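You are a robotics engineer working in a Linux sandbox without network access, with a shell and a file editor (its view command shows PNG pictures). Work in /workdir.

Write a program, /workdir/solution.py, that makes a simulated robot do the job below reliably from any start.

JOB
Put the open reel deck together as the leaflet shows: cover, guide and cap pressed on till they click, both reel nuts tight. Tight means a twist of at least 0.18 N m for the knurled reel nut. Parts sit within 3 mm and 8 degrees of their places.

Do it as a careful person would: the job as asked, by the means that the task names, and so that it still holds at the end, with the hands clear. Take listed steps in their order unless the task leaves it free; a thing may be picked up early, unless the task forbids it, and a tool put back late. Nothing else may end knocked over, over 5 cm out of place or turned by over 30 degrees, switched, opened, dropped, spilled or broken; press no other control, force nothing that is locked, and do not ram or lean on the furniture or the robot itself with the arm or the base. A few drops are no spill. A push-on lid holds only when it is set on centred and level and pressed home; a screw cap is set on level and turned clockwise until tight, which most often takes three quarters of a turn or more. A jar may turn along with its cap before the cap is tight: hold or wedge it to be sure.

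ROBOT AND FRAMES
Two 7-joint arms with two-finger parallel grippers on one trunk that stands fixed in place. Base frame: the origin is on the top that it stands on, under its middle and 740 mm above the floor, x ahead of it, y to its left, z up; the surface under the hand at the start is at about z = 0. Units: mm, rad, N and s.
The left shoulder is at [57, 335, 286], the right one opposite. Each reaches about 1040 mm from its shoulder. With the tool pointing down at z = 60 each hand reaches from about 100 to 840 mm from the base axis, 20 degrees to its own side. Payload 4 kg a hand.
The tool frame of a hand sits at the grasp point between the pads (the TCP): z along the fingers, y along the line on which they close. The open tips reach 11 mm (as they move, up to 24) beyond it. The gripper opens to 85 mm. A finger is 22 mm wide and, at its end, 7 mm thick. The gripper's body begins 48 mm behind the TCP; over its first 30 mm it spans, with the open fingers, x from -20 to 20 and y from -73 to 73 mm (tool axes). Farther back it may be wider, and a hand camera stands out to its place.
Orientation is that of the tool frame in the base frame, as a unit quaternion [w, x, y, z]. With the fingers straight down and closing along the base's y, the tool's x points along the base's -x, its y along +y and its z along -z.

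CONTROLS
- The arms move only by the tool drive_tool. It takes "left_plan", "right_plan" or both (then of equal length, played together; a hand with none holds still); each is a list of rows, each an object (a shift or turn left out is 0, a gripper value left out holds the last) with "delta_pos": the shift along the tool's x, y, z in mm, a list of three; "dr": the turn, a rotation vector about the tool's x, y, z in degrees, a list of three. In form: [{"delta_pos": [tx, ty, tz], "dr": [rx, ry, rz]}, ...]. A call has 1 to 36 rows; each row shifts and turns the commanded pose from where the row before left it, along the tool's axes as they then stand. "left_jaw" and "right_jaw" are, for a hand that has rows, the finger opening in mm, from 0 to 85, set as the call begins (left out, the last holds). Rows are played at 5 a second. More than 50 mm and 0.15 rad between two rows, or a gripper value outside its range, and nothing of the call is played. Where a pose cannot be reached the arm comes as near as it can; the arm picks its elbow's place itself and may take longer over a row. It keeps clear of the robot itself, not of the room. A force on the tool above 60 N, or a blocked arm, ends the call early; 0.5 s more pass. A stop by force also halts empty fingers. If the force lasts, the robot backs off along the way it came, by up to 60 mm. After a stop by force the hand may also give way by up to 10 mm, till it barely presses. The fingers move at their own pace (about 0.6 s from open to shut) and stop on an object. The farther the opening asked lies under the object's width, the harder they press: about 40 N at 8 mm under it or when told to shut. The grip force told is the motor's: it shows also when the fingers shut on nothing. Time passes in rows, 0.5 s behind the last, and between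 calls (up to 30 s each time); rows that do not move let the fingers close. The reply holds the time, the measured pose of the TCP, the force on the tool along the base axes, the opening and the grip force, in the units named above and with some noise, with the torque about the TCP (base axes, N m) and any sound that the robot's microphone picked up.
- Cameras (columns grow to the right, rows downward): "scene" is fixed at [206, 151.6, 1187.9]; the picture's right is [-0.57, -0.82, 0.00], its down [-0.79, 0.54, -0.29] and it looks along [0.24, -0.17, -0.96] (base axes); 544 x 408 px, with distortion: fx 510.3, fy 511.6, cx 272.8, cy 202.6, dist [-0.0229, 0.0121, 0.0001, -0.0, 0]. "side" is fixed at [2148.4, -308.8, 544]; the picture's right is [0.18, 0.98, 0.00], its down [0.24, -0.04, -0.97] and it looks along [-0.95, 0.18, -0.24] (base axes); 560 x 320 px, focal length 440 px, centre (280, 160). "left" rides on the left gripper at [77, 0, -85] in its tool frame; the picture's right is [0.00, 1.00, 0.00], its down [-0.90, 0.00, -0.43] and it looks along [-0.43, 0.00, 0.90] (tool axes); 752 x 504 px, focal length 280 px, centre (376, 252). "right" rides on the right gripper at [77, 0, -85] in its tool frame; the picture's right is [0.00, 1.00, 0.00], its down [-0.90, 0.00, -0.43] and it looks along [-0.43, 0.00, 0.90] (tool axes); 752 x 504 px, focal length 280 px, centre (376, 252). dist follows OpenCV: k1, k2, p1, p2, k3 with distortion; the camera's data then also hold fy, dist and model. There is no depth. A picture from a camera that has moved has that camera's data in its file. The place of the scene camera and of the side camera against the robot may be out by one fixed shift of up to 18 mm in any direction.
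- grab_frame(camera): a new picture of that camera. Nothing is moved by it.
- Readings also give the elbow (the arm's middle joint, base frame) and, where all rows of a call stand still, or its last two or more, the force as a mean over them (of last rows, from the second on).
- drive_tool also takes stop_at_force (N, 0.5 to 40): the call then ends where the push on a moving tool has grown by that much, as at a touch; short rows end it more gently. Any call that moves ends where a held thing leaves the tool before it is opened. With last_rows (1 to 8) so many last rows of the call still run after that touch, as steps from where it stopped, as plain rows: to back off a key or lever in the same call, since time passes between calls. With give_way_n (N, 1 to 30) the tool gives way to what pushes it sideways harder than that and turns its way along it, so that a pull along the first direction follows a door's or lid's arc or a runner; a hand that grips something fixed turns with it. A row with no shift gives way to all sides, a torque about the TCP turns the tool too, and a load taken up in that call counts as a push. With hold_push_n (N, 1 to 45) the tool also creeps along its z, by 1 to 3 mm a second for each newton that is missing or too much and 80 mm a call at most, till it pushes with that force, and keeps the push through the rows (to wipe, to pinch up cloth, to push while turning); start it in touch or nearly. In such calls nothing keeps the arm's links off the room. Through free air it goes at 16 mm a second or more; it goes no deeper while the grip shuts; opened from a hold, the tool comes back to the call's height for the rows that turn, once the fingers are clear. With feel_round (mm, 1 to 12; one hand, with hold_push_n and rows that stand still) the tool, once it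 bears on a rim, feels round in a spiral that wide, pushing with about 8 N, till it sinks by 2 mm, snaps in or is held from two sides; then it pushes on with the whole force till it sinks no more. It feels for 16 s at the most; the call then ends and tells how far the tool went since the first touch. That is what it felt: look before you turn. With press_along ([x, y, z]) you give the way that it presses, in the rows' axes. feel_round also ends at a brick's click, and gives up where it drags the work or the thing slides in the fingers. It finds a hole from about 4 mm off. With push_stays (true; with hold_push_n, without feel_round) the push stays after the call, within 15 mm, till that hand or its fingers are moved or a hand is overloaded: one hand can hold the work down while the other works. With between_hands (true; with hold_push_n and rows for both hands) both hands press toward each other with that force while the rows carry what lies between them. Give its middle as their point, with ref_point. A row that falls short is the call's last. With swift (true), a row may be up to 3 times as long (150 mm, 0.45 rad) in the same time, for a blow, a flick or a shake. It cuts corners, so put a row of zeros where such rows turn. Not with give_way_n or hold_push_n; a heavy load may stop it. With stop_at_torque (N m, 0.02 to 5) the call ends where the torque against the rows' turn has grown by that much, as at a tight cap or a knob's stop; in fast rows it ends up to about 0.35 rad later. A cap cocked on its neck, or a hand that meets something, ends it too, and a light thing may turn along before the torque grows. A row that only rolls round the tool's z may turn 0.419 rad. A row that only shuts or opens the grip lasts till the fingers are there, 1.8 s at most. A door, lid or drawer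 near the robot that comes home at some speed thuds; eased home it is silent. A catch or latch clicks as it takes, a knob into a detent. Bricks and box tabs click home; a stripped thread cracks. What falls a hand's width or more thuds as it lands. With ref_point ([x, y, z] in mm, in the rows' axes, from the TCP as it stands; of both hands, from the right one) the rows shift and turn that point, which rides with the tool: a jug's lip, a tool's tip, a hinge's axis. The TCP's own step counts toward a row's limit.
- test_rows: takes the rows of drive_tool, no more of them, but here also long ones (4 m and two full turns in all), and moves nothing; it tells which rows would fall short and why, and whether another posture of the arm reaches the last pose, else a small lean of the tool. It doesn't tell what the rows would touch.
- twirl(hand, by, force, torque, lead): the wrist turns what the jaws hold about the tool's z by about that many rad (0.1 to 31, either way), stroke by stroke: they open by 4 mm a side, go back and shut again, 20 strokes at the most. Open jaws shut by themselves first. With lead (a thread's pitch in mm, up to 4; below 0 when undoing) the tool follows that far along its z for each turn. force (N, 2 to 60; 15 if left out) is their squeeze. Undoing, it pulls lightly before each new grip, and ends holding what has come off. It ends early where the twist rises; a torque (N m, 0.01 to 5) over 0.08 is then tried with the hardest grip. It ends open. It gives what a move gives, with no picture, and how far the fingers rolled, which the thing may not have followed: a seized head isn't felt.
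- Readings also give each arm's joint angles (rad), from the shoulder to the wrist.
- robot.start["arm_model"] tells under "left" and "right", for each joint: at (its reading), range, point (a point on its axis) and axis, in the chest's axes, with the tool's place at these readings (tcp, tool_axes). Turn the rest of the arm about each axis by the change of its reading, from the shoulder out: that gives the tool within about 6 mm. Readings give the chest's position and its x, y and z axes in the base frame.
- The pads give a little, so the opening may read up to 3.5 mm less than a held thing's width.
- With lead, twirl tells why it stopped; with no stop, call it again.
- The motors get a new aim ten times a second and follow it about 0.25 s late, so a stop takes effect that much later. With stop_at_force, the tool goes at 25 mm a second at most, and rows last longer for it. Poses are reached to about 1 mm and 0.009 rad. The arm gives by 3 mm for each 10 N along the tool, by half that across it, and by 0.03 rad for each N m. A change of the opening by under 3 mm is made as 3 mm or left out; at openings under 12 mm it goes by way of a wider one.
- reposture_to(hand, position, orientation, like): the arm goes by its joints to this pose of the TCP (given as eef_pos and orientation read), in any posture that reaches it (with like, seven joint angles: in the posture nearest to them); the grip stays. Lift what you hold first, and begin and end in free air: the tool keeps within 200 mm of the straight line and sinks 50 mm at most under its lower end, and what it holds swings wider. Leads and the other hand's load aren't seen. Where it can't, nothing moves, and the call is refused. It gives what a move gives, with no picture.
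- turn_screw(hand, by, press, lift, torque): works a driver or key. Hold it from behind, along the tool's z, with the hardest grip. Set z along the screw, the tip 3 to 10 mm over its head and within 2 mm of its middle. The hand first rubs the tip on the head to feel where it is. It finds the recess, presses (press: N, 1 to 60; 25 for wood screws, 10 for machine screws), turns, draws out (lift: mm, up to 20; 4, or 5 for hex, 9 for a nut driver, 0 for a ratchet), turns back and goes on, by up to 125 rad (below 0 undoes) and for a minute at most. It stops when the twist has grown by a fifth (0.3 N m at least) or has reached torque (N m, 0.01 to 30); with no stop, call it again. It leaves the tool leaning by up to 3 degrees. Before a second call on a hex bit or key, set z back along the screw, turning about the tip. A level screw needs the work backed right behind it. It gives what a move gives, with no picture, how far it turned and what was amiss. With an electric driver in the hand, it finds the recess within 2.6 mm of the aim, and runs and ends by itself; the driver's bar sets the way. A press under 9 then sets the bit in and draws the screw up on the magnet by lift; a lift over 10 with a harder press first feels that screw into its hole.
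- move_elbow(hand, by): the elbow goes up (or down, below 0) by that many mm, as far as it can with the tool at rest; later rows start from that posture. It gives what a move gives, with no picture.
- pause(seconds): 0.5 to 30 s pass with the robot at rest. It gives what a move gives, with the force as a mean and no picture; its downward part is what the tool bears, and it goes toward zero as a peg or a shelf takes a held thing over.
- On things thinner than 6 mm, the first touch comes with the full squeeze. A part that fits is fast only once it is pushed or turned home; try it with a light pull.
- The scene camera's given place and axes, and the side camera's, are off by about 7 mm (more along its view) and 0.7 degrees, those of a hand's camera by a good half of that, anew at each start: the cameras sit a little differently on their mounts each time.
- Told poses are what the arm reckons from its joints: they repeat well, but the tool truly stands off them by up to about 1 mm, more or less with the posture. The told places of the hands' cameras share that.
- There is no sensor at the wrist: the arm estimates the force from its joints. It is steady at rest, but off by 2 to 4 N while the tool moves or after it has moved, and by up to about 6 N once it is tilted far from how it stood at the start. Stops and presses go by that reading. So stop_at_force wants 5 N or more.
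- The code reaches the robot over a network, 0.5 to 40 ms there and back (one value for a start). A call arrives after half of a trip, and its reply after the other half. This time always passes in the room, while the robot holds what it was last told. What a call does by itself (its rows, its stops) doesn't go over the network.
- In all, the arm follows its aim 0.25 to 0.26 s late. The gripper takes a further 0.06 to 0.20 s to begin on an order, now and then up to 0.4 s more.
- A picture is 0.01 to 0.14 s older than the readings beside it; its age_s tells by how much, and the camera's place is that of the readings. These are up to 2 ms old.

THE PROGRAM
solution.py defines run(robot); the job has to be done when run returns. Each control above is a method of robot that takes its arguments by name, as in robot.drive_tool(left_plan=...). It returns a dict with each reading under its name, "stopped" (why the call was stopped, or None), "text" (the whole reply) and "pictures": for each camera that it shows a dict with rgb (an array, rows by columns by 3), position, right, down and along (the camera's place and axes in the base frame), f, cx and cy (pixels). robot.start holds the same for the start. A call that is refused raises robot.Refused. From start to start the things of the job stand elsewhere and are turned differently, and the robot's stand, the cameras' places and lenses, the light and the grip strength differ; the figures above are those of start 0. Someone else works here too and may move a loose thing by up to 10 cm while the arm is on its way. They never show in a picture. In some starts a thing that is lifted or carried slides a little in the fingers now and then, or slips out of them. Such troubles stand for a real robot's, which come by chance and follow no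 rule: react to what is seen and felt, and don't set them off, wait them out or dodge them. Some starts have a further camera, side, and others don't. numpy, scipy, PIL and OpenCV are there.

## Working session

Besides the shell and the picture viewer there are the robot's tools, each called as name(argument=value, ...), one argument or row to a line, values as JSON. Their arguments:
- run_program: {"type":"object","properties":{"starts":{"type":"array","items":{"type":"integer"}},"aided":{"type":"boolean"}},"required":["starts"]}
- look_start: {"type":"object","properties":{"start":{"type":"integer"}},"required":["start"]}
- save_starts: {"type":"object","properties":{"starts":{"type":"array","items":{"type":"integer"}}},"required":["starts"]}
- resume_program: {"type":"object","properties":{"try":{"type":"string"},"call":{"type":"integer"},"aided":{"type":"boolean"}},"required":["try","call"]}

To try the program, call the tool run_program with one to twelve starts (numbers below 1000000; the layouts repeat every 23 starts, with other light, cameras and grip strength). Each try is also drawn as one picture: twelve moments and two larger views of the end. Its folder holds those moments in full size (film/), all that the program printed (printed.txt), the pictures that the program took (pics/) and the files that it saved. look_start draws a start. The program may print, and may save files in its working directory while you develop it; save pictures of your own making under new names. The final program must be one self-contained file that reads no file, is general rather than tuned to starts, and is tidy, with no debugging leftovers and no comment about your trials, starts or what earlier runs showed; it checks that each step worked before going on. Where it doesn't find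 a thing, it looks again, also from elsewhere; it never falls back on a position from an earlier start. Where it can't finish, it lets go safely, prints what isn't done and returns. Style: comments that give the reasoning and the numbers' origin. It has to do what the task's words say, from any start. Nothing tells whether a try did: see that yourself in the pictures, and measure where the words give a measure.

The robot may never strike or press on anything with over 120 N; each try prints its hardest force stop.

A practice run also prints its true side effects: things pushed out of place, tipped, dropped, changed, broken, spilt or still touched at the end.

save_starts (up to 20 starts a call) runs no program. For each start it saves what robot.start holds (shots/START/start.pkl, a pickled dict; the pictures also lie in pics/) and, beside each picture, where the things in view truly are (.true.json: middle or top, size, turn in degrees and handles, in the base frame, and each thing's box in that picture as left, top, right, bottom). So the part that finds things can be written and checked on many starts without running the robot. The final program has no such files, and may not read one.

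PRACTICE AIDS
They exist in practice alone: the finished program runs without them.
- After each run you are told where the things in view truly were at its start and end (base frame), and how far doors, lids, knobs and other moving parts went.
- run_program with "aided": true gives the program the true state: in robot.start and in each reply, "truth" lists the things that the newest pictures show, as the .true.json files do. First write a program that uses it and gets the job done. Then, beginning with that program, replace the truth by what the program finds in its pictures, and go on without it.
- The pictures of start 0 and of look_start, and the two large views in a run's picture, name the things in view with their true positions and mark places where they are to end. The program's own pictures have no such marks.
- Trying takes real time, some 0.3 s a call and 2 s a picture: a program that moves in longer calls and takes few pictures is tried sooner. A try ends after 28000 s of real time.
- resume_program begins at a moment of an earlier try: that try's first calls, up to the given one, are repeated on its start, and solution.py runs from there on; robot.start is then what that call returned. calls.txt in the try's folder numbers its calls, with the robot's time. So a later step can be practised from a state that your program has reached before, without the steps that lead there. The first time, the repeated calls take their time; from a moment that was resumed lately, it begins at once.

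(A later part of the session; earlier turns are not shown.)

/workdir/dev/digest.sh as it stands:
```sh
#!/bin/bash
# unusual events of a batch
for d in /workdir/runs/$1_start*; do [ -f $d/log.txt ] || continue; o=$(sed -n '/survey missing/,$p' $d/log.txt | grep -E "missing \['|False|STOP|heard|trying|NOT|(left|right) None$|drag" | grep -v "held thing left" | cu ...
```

```bash
cd /workdir; sed -i 's/|None\$|drag/|(left|right) None$|drag/' dev/digest.sh; dev/digest.sh 033; sed -n '/survey missing/,$p' runs/033_start303/log.txt | grep -n -E -A14 "^tape guide|^supply platter" | grep -v twirl | cut -c1-165 | sed -n 1,75p
```

```text
== 033_start301
survey missing ['take-up nut'] t187 #22 cpu 71
  inspect r take-up nut False [0.26] n2 true-est [  1.2   2.7 -18.4] tilt 0 t964 #82
== 033_start302
head cover: right None
== 033_start303
the fingers did not shut properly on the tape guide; trying again
  inspect r tape guide False [0.06] n3 true-est [-60.6 -49.2   0.1] tilt 0 t321 #38
the tape guide is not where it was; trying again
tape guide: right None
tape guide: left None
tape guide: right None
tape guide: left None
there is no way to put the supply platter down; trying again
there is no way to put the supply platter down; trying again
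there is no way to put the supply platter down; trying again
there is no way to put the supply platter down; trying again
== 033_start304
roller cap: right None
== 033_start305
take-up nut: right None
== 033_start306
tape guide: right None
tape guide: left None
the silver reel left the fingers; trying again
== 033_start310
  last look False [0. 0. 0.] true-est [-0.3 -1.5  0.5] tilt 0 t354 #41
== 033_start311
head cover: left None
head cover: right None
red reel: right None
roller cap: right None
take-up nut: right None
17:tape guide: right seat pitch 0 w 24/40 cost 1
18-the fingers did not shut properly on the tape guide; trying again
19-  inspect r tape guide False [0.06] n3 true-est [-60.6 -49.2   0.1] tilt 0 t321 #38
20-the tape guide is not where it was; trying again
21-  search tape guide [255.6 -89.8] [0.33, 0.31, 0.19, 0.01] true-est [-64.    6.9   0.4] tilt 0 #40 cpu 2
22-  search tape guide [ 254.4 -138.6] [0.74, 0.32, 0.25, 0.24, 0.23] true-est [-3.1 -6.8 -3.5] tilt 0 #42 cpu 2
23-  inspect r tape guide True [1.04] n4 shift 7.6 tilt 0 hole 0 true-est [-0.4 -0.1 -0.9] tilt 0 t357 #46
24:tape guide: right None
25:tape guide: left None
26:tape guide: right None
27:tape guide: left None
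28-  inspect r silver reel True [1.04] n2 shift 0.3 tilt 0  true-est [-0.7 -1.9  0.2] tilt 0 t374 #48
29-silver reel: right upright pitch 0 w 10/17 cost 10
30-silver reel: left upright pitch 0 w 10/17 cost 10
31-silver reel: right upright pitch 0 w 10/17 cost 10
32-  hold w 8.1 d [ 1.4  0.2 -1. ] r [ 0.  -0.3 -0.5] true-est [-0.7 -2.3 -0.5] tilt 0 t401 #50
33-  deck d [1.  0.1]
34-  lower upright [-0.3 -0.9  0.9] 
35-  inspect r silver reel True [1.03] n2 shift 0.7 tilt 0  true-est [-1.1 -1.4 -0.6] tilt 0 t416 #52
36:tape guide: right seat pitch 15 w 24/40 cost 4
37-  last look True [0.5 1.4 0. ] true-est [-0.9 -1.6 -0.9] tilt 0 t426 #53
38-  hold w 23.5 d [ 0.2 -0.1  1.7] r [ 0.  -0.1 -0. ] true-est [-0.7 -0.3  0.4] tilt 1 t440 #54
39-  deck d [-0.6  0.7]
40-  lower seat [-1.   0.8  1.6] F [ 0.2 -0.2  0.4] touch
41-  push 20 [-1.2  0.7  0.3] F [-5.8 -4.  21. ] SNAP 
42-  inspect r tape guide True [1.12] n2 shift 1.2 tilt 0 hole -1.3 true-est [-1.3 -1.3 -0.7] tilt 0 t461 #56
43-  inspect r roller cap True [1.09] n2 shift 3.5 tilt 0 hole -2.2 true-est [-1.7 -1.3  1. ] tilt 0 t468 #58
44-roller cap: right seat pitch 0 w 19/35 cost 2
45-  hold w 18.9 d [0.  0.1 1.5] r [ 0.  0. -0.] true-est [0.5 0.6 2.1] tilt 1 t497 #60
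46-  deck d [-0.5 -0.2]
47-  lower seat [ 0.2 -0.2  4.6] F [-0.5 -0.4  0.5] touch
48-  feel 10 [-3.1 -1.1 -2.3] F [ 0.8 -0.8  1. ] SNAP it sank and bears again, or is held from two sides
49-  inspect r roller cap True [1.02] n2 shift 0.9 tilt 0 hole -1.4 true-est [-0.6 -1.  -0.3] tilt 0 t518 #62
50-  inspect r supply platter True [1.06] n2 shift 1.2 tilt 12  true-est [-1.  -1.5  1. ] tilt 12 t529 #64
51:supply platter: right seat pitch 45 w 52/68 cost 7
52:supply platter: left seat pitch 15 w 52/68 cost 4
53-  inspect l supply platter True [1.13] n2 shift 2.6 tilt 12  true-est [ 0.9 -0.4 -0.3] tilt 12 t547 #66
54:supply platter: left seat pitch 15 w 52/68 cost 4
55-there is no way to put the supply platter down; trying again
56-there is no way to put the supply platter down; trying again
57-there is no way to put the supply platter down; trying again
58-there is no way to put the supply platter down; trying again
59-  search supply platter [ 202.7 -321.4] [1.04, 0.21] true-est [-2.1 -1.1  0.1] tilt 12 #69 cpu 1
60-  inspect r supply platter True [0.98] n2 shift 1.1 tilt 13  true-est [-1.8 -0.2 -0.6] tilt 12 t597 #71
61:supply platter: right seat pitch 45 w 52/68 cost 7
62:supply platter: left seat pitch 15 w 52/68 cost 4
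63-  inspect l supply platter True [1.12] n2 shift 1.9 tilt 12  true-est [ 0.   0.  -0.3] tilt 12 t619 #73
64:supply platter: left seat pitch 15 w 52/68 cost 4
65-  hold w 51.6 d [ 0.2  0.2 -1.1] r [-0.   0.1  0. ] true-est [ 0.5 -0.4 -0.7] tilt 1 t642 #75
66-  deck d [0.7 0.7]
67-  lower seat [0.9 0.5 0.6] F [-1.2 -0.4 -0.6] touch
68-  inspect l supply platter True [0.88] n2 shift 0.8 tilt 0  true-est [ 0.  -1.  -0.3] tilt 0 t662 #77
69-  inspect l take-up platter True [1.11] n2 shift 1.1 tilt 11  true-est [ 0.3 -0.8 -0.5] tilt 12 t673 #79
70-take-up platter: left seat pitch 15 w 52/68 cost 5
71-  hold w 51.3 d [-1.6 -0.5 -0.1] r [ 0.2 -0.2 -0. ] true-est [ 1.1 -0.9 -0.2] tilt 0 t702 #81
72-  deck d [0.5 0.2]
73-  lower seat [0.5 0.6 1. ] F [-0.8 -0.8  0.8] touch
74-  inspect l take-up platter True [0.85] n2 shift 1.0 tilt 0  true-est [-0.  -0.4 -0.5] tilt 0 t721 #83
75-silver reel: right seat pitch 15 w 10/17 cost 2
76-  last look True [ 1.1  1.3 -0.1] true-est [-1.2 -1.3 -0.4] tilt 0 t733 #84
77-  hold w 8.4 d [ 0.3  0.7 -1.1] r [-0.4  0.1 -0.6] true-est [-0.9 -1.  -1.1] tilt 1 t747 #85
78-  deck d [0.6 0.7]
```

```bash
cd /workdir; ls; ls src dev; wc -l src/*.py; cat dev/build.py
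```

```text
dbg.png
dev
pics
runs
shots
solution.py
src
start0
v
dev:
all13.sh
alltruth.pkl
b_drag.py
b_twist.py
ba.py
ba2.npy
ba2.py
build.py
chaos.py
closeset.py
cut.py
cut2.py
d1.py
d2.py
d3.py
d4.py
d5.py
d6.py
dbgroute.py
digest.sh
dry.py
e1.py
e2.py
f1.py
f2.py
f3.py
f4.py
f5.py
f6.py
f7.py
fake.py
g1.py
g2.py
g3.py
g4.py
h1.py
h2.py
he.npy
leaf.py
lib0.py
lint.py
mkresume.py
p1.py
p1t.py
p2.py
q1.py
q2.py
q3.py
r1.py
r2.py
r3.py
r4.py
r5.py
r6.py
r7.py
r8.py
r9.py
replay.py
s1.py
s10.py
s11.py
s2.py
s3.py
s4.py
s5.py
s6.py
s7.py
s8.py
s9.py
sub.py
t1.py
t10.py
t11.py
t12.py
t13.py
t14.py
t15.py
t16.py
t17.py
t18.py
t19.py
t2.py
t3.py
t4.py
t5.py
t6.py
t7.py
t8.py
t9.py
trace.py
truth.py
tworld.py
viz.py
vw.py

src:
00_head.py
10_geometry.py
20_robot_model.py
30_vision.py
40_models.py
50_world.py
60_arm.py
70_survey.py
72_finding.py
75_planning.py
80_handling.py
90_job.py
    11 src/00_head.py
   165 src/10_geometry.py
   103 src/20_robot_model.py
   276 src/30_vision.py
   144 src/40_models.py
    91 src/50_world.py
   251 src/60_arm.py
   115 src/70_survey.py
   343 src/72_finding.py
   261 src/75_planning.py
   257 src/80_handling.py
   119 src/90_job.py
  2136 total
"""concatenate src modules (+ optional dev extras) into solution.py"""
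import glob,sys
def text(extra=(),skip=()):
    files=[f for f in sorted(glob.glob('/workdir/src/*.py')) if not any(k in f for k in skip)]
    return ''.join(open(f).read() for f in files)+''.join('\n\n'+open(f).read() for f in extra)
if __name__=='__main__':
    out=text(sys.argv[1:]); compile(out,'solution.py','exec'); open('/workdir/solution.py','w').write(out); print(len(out.splitlines()),'lines')
```

```bash
cd /workdir; cat src/80_handling.py
```

```text
# ---------------------------------------------------------------------------
# Picking parts up and fitting them.
# ---------------------------------------------------------------------------

TOUCH = 8               # N: twice what the force reading is off by
CLICK_PUSHES = (20, 30, 42)     # N: push fits go home under 6 to 30
TWIST = 0.3             # N m for the nuts, which have to hold 0.18
LEAD = 1.0              # mm a turn of their thread


def last_look(arm, part):
    """Before the fingers go in: is the part still there? If so, its pose is corrected by this nearest view."""
    views = arm.world.shaded([arm.look()], part)
    if views[0].shows(*views[0].project(part.T, part.kind.balls[:, :3])).mean() < 0.4:
        return True
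    (T,), (score,) = improved(part, [part.T], views, np.array([1, 1, 0.2, 0, 0, 0.04]))
    if score < HINT or gap(T, part.T)[0] > 3:
        return False
    part.T, _ = refine(part.kind.wire, part.T, views, (0.7, 0.7, 0.2, 0, 0, 0.02), (4, 2.5, 1.5))
    return True


def pick(plan, part):
    """Take the part as planned, and lift it clear."""
    arm, held_at = plan.arm, inv(part.T) @ plan.T
    arm.grip(plan.opening)
    arm.travel(backed_off(plan.T))
    before = part.T
    if last_look(arm, part):
        T = part.T @ held_at
    else:   # one view may deceive, so a part that several find in its old place is taken after all
        if not inspect(arm, part, before):
            part.lose(before)
        if part.T is None or norm(part.T[:3, 3] - before[:3, 3]) > 2 or part.kind in (COVER, REEL):
            raise Trouble(f'the {part.name} has been moved')
        T = plan.T
        arm.travel(backed_off(T))
    part.shunned.append(T)
    part.seen_by = None
    arm.glide(backed_off(T, 28))
    arm.trim(backed_off(T, 28))
    if arm.glide(T, 4, stop_at_force=TOUCH + 2) and gap(arm.T, T)[0] > 2.5:
        arm.glide(backed_off(T))
        raise Trouble(f'the fingers met something on their way to the {part.name}')
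    arm.shut()
    if not part.kind.least_width < arm.width < plan.width + 6:      # a part that stands askew is wider
        if arm.width < part.kind.least_width and len(part.shunned) % 2 == 0:
            part.disbelieve()
        arm.release(plan.opening)
        raise Trouble(f'the fingers did not shut properly on the {part.name}')
    way_up = through(arm.aim, lift_off(arm.world, part) @ T, 5)
    arm.held, arm.in_hand, part.T = part, inv(plan.grasp), None
    if arm.drive(way_up, stop_at_force=2 * TOUCH):
        arm.release(plan.opening)
        raise Trouble(f'the {part.name} does not come free')
    part.shunned, part.mirages, part.cornered = [], [], False
    if plan.goal == SEAT and arm.width > plan.width + 2.5:      # it hasn't righted itself, but can be set down
        plan.goal = UPRIGHT


def drag(arm, part, T, shift):
    """Draw the part along under the shut tips, whose pads grip better than the table does."""
    arm.grip(0)
    arm.travel(backed_off(pose(6 * Z) @ T))
    arm.glide(pose(6 * Z) @ T, 4, stop_at_force=TOUCH)
    arm.glide(pose(-3 * Z) @ T, 3, stop_at_force=TOUCH)
    arm.glide(pose(shift) @ arm.aim, 4, hold_push_n=TOUCH, press_along=(-arm.aim[2, :3]).tolist())
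    arm.glide(backed_off(arm.aim))
    part.lose(pose(shift) @ part.T)


def check_hold(arm, view):
    """Measure how the part sits in the fingers. It can slide along the pads and turn between them.
    One view hardly tells how far away a small part is, or how it tilts: so the least slide that
    fits is taken, and downward rather than sideways."""
    part, views = arm.held, arm.world.shaded([view])
    x, z, angle = grid(np.arange(-9, 9.1, 1.5), np.arange(-9, 12.1, 1.5), np.arange(-32, 33, 4) * DEG).T
    pivot = pose(14 * Z)
    poses = arm.T @ pivot @ pose(x[:, None] * X + z[:, None] * Z) @ turn(Y, angle) @ inv(pivot) @ arm.in_hand
    shift = poses[:, :3, 3] - (arm.T @ arm.in_hand)[:3, 3]
    scores = match(part.kind.wire, poses, views, 1.5) / part.kind.usual
    best = np.argmax(scores - np.abs(shift) @ (0.06, 0.06, 0.025) - 1.2 * np.abs(angle))
    if scores[best] > HINT:
        T, _ = refine(part.kind.wire, poses[best], views, (0.6, 0.6, 0.6, 0.01, 0.01, 0.02), (3, 1.5))
        sight = unit(T[:3, 3] - view.T[:3, 3])
        if part.kind is not REEL:
            T[:3, 3] -= sight * (sight @ (T - poses[best])[:3, 3])
        T[2, 3] = min(T[2, 3], (arm.T @ arm.in_hand)[2, 3] + 1)     # nothing slides upward
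        arm.in_hand = inv(arm.T) @ T


def check_deck(arm, view):
    """Measure the deck once more: its marks are seen from nearer than in the survey, and in the
    posture that counts. Where they are hidden, what this arm saw sitting on the same post tells
    nearly as much. Returns the correction, or None if the marks are not where they were."""
    view.shade([part.solid() for part in arm.world.known()] + [arm.held.kind.body.moved(arm.T @ arm.in_hand)])
    T, share = refine(DECK_FINE, arm.deck, [view], (0.5, 0.5, 0, 0, 0, 0.002))
    if share < 0.4 and view.outline(DECK_FINE, arm.deck)[2].sum() > 30:
        return None
    if share > 0.6:
        return T @ inv(arm.deck)
    offsets = [(part.T - arm.deck @ part.seat.T)[:3, 3] * (1, 1, 0) for part in arm.world.parts
               if part.fitted and part.seen_by is arm and part.seat.at == arm.held.seat.at]
    return pose(sum(offsets, np.zeros(3)) / (len(offsets) + 0.7))


def bring(arm, plan):
    """Carry the part over its place for the plan's goal; or, if it has slid too far for that, over
    a spot on the plate. Returns the goal and the part's pose there."""
    part = arm.held
    for _ in range(4):
        grasp = inv(arm.in_hand)
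        pitch = np.arccos(np.clip(-grasp[2, 2], -1, 1)) / DEG
        fits = {SEAT: plan.goal == SEAT and pitch < part.kind.most_pitch + 6, UPRIGHT: pitch < 68,
                LYING: 50 < pitch < 145, INVERTED: pitch > 120}
        choices = ((goal, choose_placing(arm, part, grasp, plan.width, goal, arm.q, arm.aim))
                   for goal in GOALS if fits[goal])
        goal, P = next(((goal, P) for goal, P in choices if P is not None), (None, None))
        if goal is None:
            break
        arm.travel(pose(20 * Z) @ hover(part, goal) @ P @ grasp)
        view = arm.look()
        check_hold(arm, view)
        correction = check_deck(arm, view)
        if correction is None and follow_deck(arm):
            continue
        if np.less(gap(inv(grasp), arm.in_hand), (3, 5 * DEG)).all():
            return goal, P if correction is None else correction @ P
    raise Trouble(f'there is no way to put the {part.name} down')


def lower(arm, goal, P):
    """Lower the part from its waiting place to the pose P and 4 mm on, till it touches."""
    over = hover(arm.held, goal) @ P @ inv(arm.in_hand)
    arm.drive(straight(arm.aim, over, 8) + [over] * 2)
    arm.trim(over, 0.3)
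    arm.glide(pose(-4 * Z * (goal == SEAT)) @ P @ inv(arm.in_hand), 2, stop_at_force=TOUCH)


def push_down(arm, force, **options):
    return arm.drive([arm.aim] * 8, hold_push_n=force, press_along=(-arm.aim[2, :3]).tolist(), **options)


def press_home(arm, forces):
    """Push ever harder till the snap is heard."""
    for force in forces:
        if not arm.snapped:
            push_down(arm, force)


def tighten(arm, nut):
    """Screw down the nut between the fingers, which is at that pose; returns whether it came to be
    tight. Its thread is 6 turns long. Every two turns the hand is set on its axis again, for it
    drifts. The twist reads noisily, so a stop is followed by another stroke to make sure."""
    start = np.r_[nut[:2, 3], arm.T[2, 3]]

    def centre(turns):
        arm.glide(frame(start - min(turns, 5) * LEAD * Z, -Z, arm.T[:3, 0]), 2, stop_at_force=TOUCH)

    def twirl(angle):
        return arm.call('twirl', hand=arm.hand, by=angle, lead=LEAD, torque=TWIST, force=15)['stopped']
    if norm(start - arm.T[:3, 3]) > 1.5:
        arm.grip(NUT.width + 8)
        centre(0)
    for turns in range(2, 12, 2):
        if stopped := twirl(4 * np.pi):
            twirl(1)
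            slip = re.search(r'slip, at about ([\d.]+)', stopped)
            return float(slip[1]) > 0.8 * TWIST if slip else 'torque asked for' in stopped
        centre(turns)
    return False


def feel_for_hole(arm):
    """Rub the held part round on the post that it bears on; returns whether it sank."""
    touched = arm.T
    if 'it sank' in (push_down(arm, 10, feel_round=3) or ''):
        return True
    if touched[2, 3] - arm.T[2, 3] < 1.5:
        arm.glide(touched, 2)
    return False


def put_on(arm, P):
    """Get the held part onto its post, which has two edges to catch on: its tip, and the shoulder
    under its peg or thread. The part's height is known to 2 mm. A reel, held at its rim, would not
    bear being rubbed round, so it is lowered afresh 1 mm to each side."""
    part, sank = arm.held, False

    def is_caught(slack=0):
        return not arm.snapped and (arm.T @ arm.in_hand)[2, 3] - P[2, 3] > part.seat.entered + slack
    arm.snapped = False
    lower(arm, SEAT, P)
    if part.kind is REEL:
        seated = P @ inv(arm.in_hand)
        for side in (X, -X, Y, -Y):
            if is_caught():
                arm.glide(pose(side + (arm.T[2, 3] - seated[2, 3] + 3) * Z) @ seated, 1)
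                arm.glide(pose(side - 4 * Z) @ seated, 2, stop_at_force=TOUCH)
    elif is_caught(-1.5):
        sank = feel_for_hole(arm)
        if sank and is_caught(2):
            feel_for_hole(arm)
    if is_caught(2 * sank):
        arm.glide(hover(part, SEAT) @ P @ inv(arm.in_hand), 5)
        raise Trouble(f'the {part.name} does not go onto its post')


def confirm(arm, part, P, fast):
    """See where the part is that was let go at P. It is fitted if it is in its seat, and fast."""
    part.T = P
    if not inspect(arm, part, P, expected=True):
        part.lose(P)
    else:
        part.fitted = fast and part.is_near_seat(arm.deck, 2.5)


def deliver(arm, plan):
    """Bring the held part to its seat or to a spot on the plate, and let it go."""
    part = arm.held
    goal, P = bring(arm, plan)
    fast = goal == SEAT
    if goal != SEAT:
        lower(arm, goal, P)
    else:
        put_on(arm, P)
        if part.seat.clicks:
            press_home(arm, CLICK_PUSHES[:2])
        elif part.kind is NUT:
            arm.held = None     # the fingers open and shut from here on
            fast = tighten(arm, arm.T @ arm.in_hand)
    wide, tight = (part.kind.opening(plan.width, tight) for tight in (False, True))
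    has_room = clearance(balls_at(arm.T, hand_balls(wide)), arm.world.obstacles(arm, [part])) > 1
    arm.release(wide if has_room else tight)
    confirm(arm, part, P, fast and (arm.snapped or not part.seat.clicks))


def make_fast(arm, part):
    """Finish a part that may sit loose on its post: grip a nut anew, or press a push fit with the
    shut tips. One that is in its seat and takes the hardest push without a snap had snapped before."""
    arm.take_turn()
    width, opening, depth = (NUT.width, NUT.width + 12, 9) if part.kind is NUT else (0, 0, 0)
    top = pose(part.T[:3, 3] + (part.kind.height / 2 - depth + tip(width)) * Z)
    poses = top @ turn(Z, np.arange(0, 360, 30) * DEG) @ turn(Y, np.pi)
    cost = strain(arm, poses) + crowding(poses, jaw_balls(width, opening), arm.world.obstacles(arm, [part]))
    arm.grip(opening)
    arm.travel(*(backed_off(poses[i], 25) for i in cheapest(cost)))
    arm.snapped = False
    arm.glide(backed_off(arm.aim, -25), 3, stop_at_force=TOUCH)
    if part.kind is NUT:
        fast = tighten(arm, part.T)
    else:
        press_home(arm, CLICK_PUSHES[1:])
    arm.release(opening)
    confirm(arm, part, part.T, part.kind is not NUT or fast)
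```

```bash
cd /workdir; cat src/75_planning.py
```

```text
# ---------------------------------------------------------------------------
# Choosing how to take a part and where to bring it. A grasp's pitch is the angle between the
# fingers and the part's axis. Costs are in no unit; 1 is about as bad as 15 degrees of pitch.
# ---------------------------------------------------------------------------

# Where a part is brought: to its seat, or onto the deck's plate for a better grip. The hand can't
# lean by much more than 60 degrees, so a part that lies on its head is turned in two steps.
SEAT, UPRIGHT, LYING, INVERTED = GOALS = 'seat', 'upright', 'lying', 'inverted'
TILTS = {UPRIGHT: [0], LYING: [90, -90], INVERTED: [180]}
SPARE_SPOTS = [(0, 5), (0, 80), (122, -60), (-125, -45)]    # free plate, the last two even with the reels on
REEL_SPOT = (0, 98)     # a reel that is in the way lies here clear of the platters, 32 mm over the edge
APPROACH = 45           # mm of straight way along the fingers, to a part and away from it
MOST_FALL = 8           # mm that a part may sink between the pads when it is let go
LEAST_BEARING = 5.5     # mm of a part's height that have to lie between the pads
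LEAST_ROOM = 1.8        # the hand stands within about 1 mm of where it is told


@functools.lru_cache(None)
def grasps(kind):
    """The ways to hold a part: tool poses in its frame, widths, pitches (degrees), how much of
    its height bears on the pads, and costs. Each turns about a pivot on the pads, 8 mm behind the
    tips, which lies at some height on the part's axis or up to 7.5 mm aside of it."""
    if kind is REEL:    # pinched at the rim, with one finger in a window
        spin, side, pitch, height = grid([30, 150, 270], [90, 270], np.arange(-30, 31, 15), [1, 3, 5, 7]).T
        aside, width = 0 * spin, np.full(len(spin), kind.width)
        pivot = turn(Z, spin * DEG) @ pose(58.5 * X + height[:, None] * Z) @ turn(Z, side * DEG)
    else:
        spins = np.arange(0, 360, 15 if kind.body.is_round else 90)
        spin, pitch, height, aside = grid(spins, np.arange(-165, 181, 15), np.arange(-12, 19, 1.5),
                                          [-7.5, -5.5, -3, 0, 3, 5.5, 7.5]).T
        pivot = turn(Z, spin * DEG) @ pose(aside[:, None] * X + height[:, None] * Z)
        width = np.where((spin % 180 > 0) & (not kind.body.is_round), 2 * kind.body.half[0], kind.width)
    # How much of the part's height bears on a pad (22 by 38 mm), 1.5 mm or more inside its edges?
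    up = np.linspace(-0.5, 0.5, 25)[:, None] * kind.height - height
    sin, cos = np.sin(pitch * DEG), np.cos(pitch * DEG)
    across, deep = aside * cos + up * sin, aside * sin - up * cos
    bearing = ((np.abs(across) <= 9.5) & (deep <= 6.5) & (deep >= -28)).mean(0) * kind.height
    cost = 0.5 * (min(kind.height, 16) - bearing).clip(0) + np.abs(aside) / 4 + (width > kind.width)
    keep = (bearing >= LEAST_BEARING) & (deep.mean(0) > -11) & (aside * sin >= 0) & (np.abs(across.mean(0)) < 8.5)
    poses = pivot @ turn(Y, np.pi + pitch * DEG) @ pose((8 - tip(width))[:, None] * Z)
    return poses[keep], width[keep], np.abs(pitch[keep]), bearing[keep], cost[keep]


@functools.lru_cache(None)
def jaw_balls(width, opening):
    """The hand at that opening, and its pads once more as they are when shut on width."""
    return np.vstack([hand_balls(opening), *(as_balls(pad.skin(8)) for pad in finger_solids(width)[0:5:4])])


def crowding(poses, balls, solids, least=LEAST_ROOM):
    """The cost of the hand's nearness to things: inf where it would touch. What the tips stand
    just above is harmless, so the cost is taken with the hand 4 mm higher."""
    cost, free = np.full(len(poses), np.inf), np.arange(len(poses))
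    for some in (balls[::7], balls):
        free = free[clearance(balls_at(poses[free], some), solids, 3) > least]
    cost[free] = 0.8 * (6 - clearance(balls_at(pose(4 * Z) @ poses[free], balls), solids, 6))
    return cost


def strain(arm, poses):
    """The cost of a pose near the ends of the reach, or with the hand far from upright."""
    out = norm(arm.chain.reach(poses), axis=-1)
    margin = np.minimum(out - REACH[0], FULL_REACH - out)
    lean = np.arccos(np.clip(-poses[:, 2, 2], -1, 1)) / DEG
    cost = (25 - margin).clip(0) / 15 + lean / 30 + (lean - 45).clip(0) / 8
    return np.where((margin > 0) & (lean < 68), cost, np.inf)


def backed_off(T, distance=APPROACH):
    return T @ pose(-distance * Z)


def lift_off(world, part):
    """The shifts at the corners of a part's way up: out sideways if it lies under a reel, 3 mm away
    from what it stands against unless it is on a post, and up till nothing is near it."""
    aside, centre = np.zeros(3), part.T[:3, 3]
    for reel in world.known([part]):
        if reel.kind is REEL and reel.T[2, 3] > centre[2] + 15:
            points = move(part.T, part.kind.balls[:, :3]) - reel.T[:3, 3]
            under = REEL.body.half[0] + 6 - norm(points[:, :2], axis=1).min()
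            aside += max(0, under) * unit((centre - reel.T[:3, 3]) * (1, 1, 0))
    solids, heights = world.fixtures() + [other.solid() for other in world.known([part])], np.arange(10, 101, 5)
    play = [0] if min(solid.distance(*centre) for solid in solids) < 3 else [0, -3, 3]
    shifts = (aside + grid(play, play, heights)).reshape(-1, len(heights), 3)
    room = clearance(balls_at(pose(shifts) @ part.T, part.kind.balls), solids, 10)
    best = room.clip(None, 3).sum(1).argmax()
    height = max([20 if part.kind is REEL else 40, *heights[room[best] < 8]]) + 5
    aside = shifts[best, 0] * (1, 1, 0)
    return pose([5 * Z, 5 * Z + aside, height * Z + aside])


def through(start, corners, step):
    poses = [start]
    for corner in corners:
        poses += straight(poses[-1], corner, step)
    return poses[1:]


def pad_corners(width):
    """The corners of the pads' ends, in the tool frame."""
    return np.stack([np.stack([x + 0 * width, y * width / 2, tip(width)], -1)
                     for x in (-11, 11) for y in (-1, 1)], -2)


def placings(arm, part, grasp, width, goal):
    """The poses at which the part may be let go for goal, the hand holding it at grasp; how far
    it then falls; and the hand's pose for the grip after that."""
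    if goal == SEAT:
        poses = arm.deck @ part.seat.T @ turn(Z, np.array(part.kind.turns) * DEG)
        return poses, np.zeros(len(poses)), poses @ grasp
    level = turn(Z, np.arctan2(grasp[0, 1], grasp[1, 1]))       # makes the fingers' line level
    poses, falls, regrips = [], [], []
    for u, v in [REEL_SPOT] if part.kind is REEL else SPARE_SPOTS:
        for tilt in TILTS[goal]:
            R = turn(Y, tilt * DEG) @ level
            height = -move(R, part.kind.balls[:, :3])[:, 2].min()
            fall = max(0, 2.3 - height - move(R @ grasp, pad_corners(width))[:, 2].min())   # pads off the plate
            spot = arm.deck @ pose((u, v, height + fall)) @ turn(Z, np.arange(0, 360, 30) * DEG)
            poses.append(spot @ R)
            falls += [fall] * len(spot)
            regrips.append(spot @ turn(Z, np.pi * (tilt < 0)) @ turn(Y, (225 if tilt else 180) * DEG) @ pose(-30 * Z))
    return np.concatenate(poses), np.array(falls), np.concatenate(regrips)


def hover(part, goal):
    """The shift from where a part is put to where it waits: 8 mm over its post, or the plate."""
    return pose((8 + (part.seat.rise if goal == SEAT else 0)) * Z)


def choose_placing(arm, part, grasp, width, goal, q, start):
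    """The best of placings to which the arm finds a way from start; or None."""
    solids = arm.world.obstacles(arm, [part])
    poses, falls, regrips = placings(arm, part, grasp, width, goal)
    tools = poses @ grasp
    cost = strain(arm, tools) + strain(arm, regrips) + np.where(falls < MOST_FALL, 0, np.inf)
    hand, load = jaw_balls(width, part.kind.opening(width, tight=True)), balls_at(inv(grasp), part.kind.balls)
    if goal != SEAT:    # with room around it for the next grip
        beside = [solid for solid in solids if solid.high[2] > PLATE + 6]
        room = clearance(balls_at(tools, load), beside, 30)
        cost += np.where(room > 3, (30 - room) / 10, np.inf)
    for hands in [tools] if goal in (SEAT, UPRIGHT) else [tools, regrips]:
        cost[np.isfinite(cost)] += crowding(hands[np.isfinite(cost)], hand, solids)
    cost -= 0.4 * (tools[:, :3, 0] * unit(arm.chain.reach(tools) * (1, 1, 0))).sum(1)   # the roll in mid range
    fit = (i for i in cheapest(cost)
           if all(arm.chain.posture(T) is not None for T in (tools[i], regrips[i])))
    for i in itertools.islice(fit, 6):
        over = pose(20 * Z) @ hover(part, goal) @ tools[i]
        way = np.array(through(over, [tools[i], backed_off(tools[i])], 15))
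        if np.isfinite(crowding(way, hand, solids)).all():
            route = arm.route(over, q, start, np.vstack([hand, load]), solids)
            postures = route and arm.follow(q, route + list(way))
            if postures:
                return poses[i]
    return None


class Plan:
    """How one arm takes a part (at the pose T, to hold it at grasp), and where to."""

    def __init__(self, arm, T, grasp, width, opening, goal, cost):
        self.arm, self.T, self.grasp, self.width, self.opening = arm, T, grasp, width, opening
        self.goal, self.cost = goal, cost


def options(arm, part, goals, solids, least):
    """Yields the plans whose grasp is clear, the cheapest first; clearances are dear, so they are
    measured batch by batch as their turn comes."""
    kind = part.kind
    held_at, widths, pitches, bearings, costs = grasps(kind)
    corners = pad_corners(widths)
    # For its seat, the pads have to end 2 mm short of the part's foot; by how much do they miss that?
    past = (2 - kind.height / 2 - move(held_at, corners)[..., 2].min(1)).clip(0)
    costs = costs + np.where((pitches > 90) & kind.either_way_up, np.inf, 0)
    extras = {SEAT: np.where((pitches <= kind.most_pitch) & ((past == 0) | (kind is REEL)), pitches / 15, np.inf),
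              UPRIGHT: np.where((pitches <= 60) & (past < MOST_FALL - 1), 8 + pitches / 30 + 0.7 * past, np.inf),
              LYING: np.where((pitches > 60) & (pitches <= 135), 22 + pitches / 30, np.inf),
              INVERTED: np.where(pitches >= 135, 36, np.inf)}
    floor = move(part.T, kind.balls[:, :3])[:, 2].min() if kind is not REEL else 0
    alike = [part.T, part.T @ turn(X, np.pi)] if kind in (ROLLER, PLATTER) else [part.T]
    if part.cornered and kind not in (COVER, REEL):     # finer steps round its axis
        alike = [T @ turn(Z, degrees * DEG) for T in alike for degrees in (0, 5, 10)]
    # In a corner the hand may come 10 degrees askew, for a small part rights itself between the pads.
    manners = [(0, False, 0), (0, True, 1.5)]
    if kind is not REEL:
        manners += [(skew, False, 14 if kind is COVER else 6) for skew in (10, -10)]
    waiting = []
    for T, (skew, tight, surcharge) in itertools.product(alike, manners):
        tools = T @ held_at @ pose(15 * Z) @ turn(X, skew * DEG) @ pose(-15 * Z)
        slope = np.abs(tools[:, 2, 1])      # of the fingers' line
        total = costs + surcharge + strain(arm, tools) + slope
        total[bearings - widths / 2 * np.sin(abs(skew) * DEG) < LEAST_BEARING] = np.inf     # one pad stands higher
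        total[(slope > 0.7) | (move(tools, corners)[..., 2].min(1) < floor + 1)] = np.inf
        for goal in goals:
            cost = total + extras[goal]
            waiting += [Plan(arm, tools[i], held_at[i], widths[i], kind.opening(widths[i], tight), goal, cost[i])
                        for i in np.flatnonzero(np.isfinite(cost))]
    waiting.sort(key=lambda plan: plan.cost)
    ready = []
    while waiting or ready:
        if ready and (not waiting or ready[0].cost <= waiting[0].cost):
            yield ready.pop(0)
            continue
        batch, waiting = waiting[:150], waiting[150:]
        for jaws in {(plan.width, plan.opening) for plan in batch}:
            group = [plan for plan in batch if (plan.width, plan.opening) == jaws]
            for plan, cost in zip(group, crowding(np.array([p.T for p in group]), jaw_balls(*jaws), solids, least)):
                plan.cost += cost
        ready = sorted(ready + [plan for plan in batch if np.isfinite(plan.cost)], key=lambda plan: plan.cost)


def plan_pick(arm, part, goals=GOALS):
    """The cheapest plan for that arm whose whole way is clear; None if there is none."""
    solids, way_up, failed = arm.world.obstacles(arm, [part]), lift_off(arm.world, part), []
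    least = 0.2 if part.cornered else LEAST_ROOM     # the fingers go in slowly and stop at a touch
    for plan in options(arm, part, goals, solids, least):
        T, hand = plan.T, jaw_balls(plan.width, plan.opening)
        if (any(other.goal == plan.goal and np.less(gap(T, other.T), (3.5, 0.01)).all() for other in failed)
                or any(np.less(gap(T, other), (12, 0.4)).all() for other in part.shunned)):
            continue
        inward, outward = straight(backed_off(T), T, 10), through(T, way_up @ T, 10)
        if not np.isfinite(crowding(np.array(inward + outward), hand, solids, least)).all():
            continue
        route = arm.route(backed_off(T), balls=hand) if arm.chain.posture(T) is not None else None
        postures = route and arm.follow(arm.q, route + inward + outward)
        if postures and choose_placing(arm, part, plan.grasp, plan.width, plan.goal,
                                       postures[-1], outward[-1]) is not None:
            return plan
        failed.append(plan)
    return None


def plan_drag(arm, part):
    """How the shut tips can press on the part's top and draw it to where it has more room and is
    nearer at hand: the hand's pose on it and the shift; None if they can't."""
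    world, centre, foot = arm.world, part.T[:3, 3], move(part.T, part.kind.balls[:, :3])[:, 2].min()
    solids, hand = world.obstacles(arm, [part]), hand_balls(0)
    length, heading = grid([35, 70], np.arange(0, 360, 20) * DEG).T
    shifts = length[:, None] * turn(Z, heading)[:, :3, 0]
    ways = pose(np.linspace(0, 1, 12)[:, None, None] * shifts + 2 * Z)
    room = clearance(balls_at(ways @ part.T, part.kind.balls), [s for s in solids if s.high[2] > foot + 3], 35)
    step_down = (foot - ground(world, centre + shifts)[0]).clip(0)
    too_far = (norm(centre + shifts - arm.chain.shoulder, axis=1) - 800).clip(0)
    cost = (35 - room[-1]) / 5 + length / 40 + step_down / 6 + too_far / 15
    cost[(room.min(0) < min(0, room[0, 0]) - 0.5) | (step_down > 30)] = np.inf
    # A leaning hand bears on the lower edge of its tips, 11 mm from their middle; that would catch in a hole.
    leans = np.arange(-60, 61, 15) if part.kind is COVER or abs(part.T[2, 2]) < 0.7 else np.zeros(1)
    azimuth, lean, off = grid(np.arange(0, 360, 20) * DEG, leans * DEG, [-6, 0, 6]).T
    leaning = turn(Z, azimuth) @ turn(Y, np.pi + lean) @ pose((11 * np.sign(lean) + off)[:, None] * X - tip(0) * Z)
    for i in cheapest(cost):
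        # Pressed behind its middle, a standing part is less apt to tip over.
        above = centre + 100 * Z - 0.6 * part.kind.body.half[1] * abs(part.T[2, 2]) * unit(shifts[i])
        poses = pose(above - part.solid().entry(above, -Z) * Z) @ leaning
        total = sum(strain(arm, T) + crowding(T, hand, solids) for T in ways[[0, 5, -1], i, None] @ poses)
        for T in poses[cheapest(total + np.abs(off))[:6]]:
            over, end = backed_off(pose(6 * Z) @ T), pose(shifts[i]) @ T
            route, way = arm.route(over, balls=hand), through(over, [T, end, backed_off(end)], 15)
            if route and np.isfinite(crowding(np.array(way), hand, solids)).all() and arm.follow(arm.q, route + way):
                return T, shifts[i]
    return None
```

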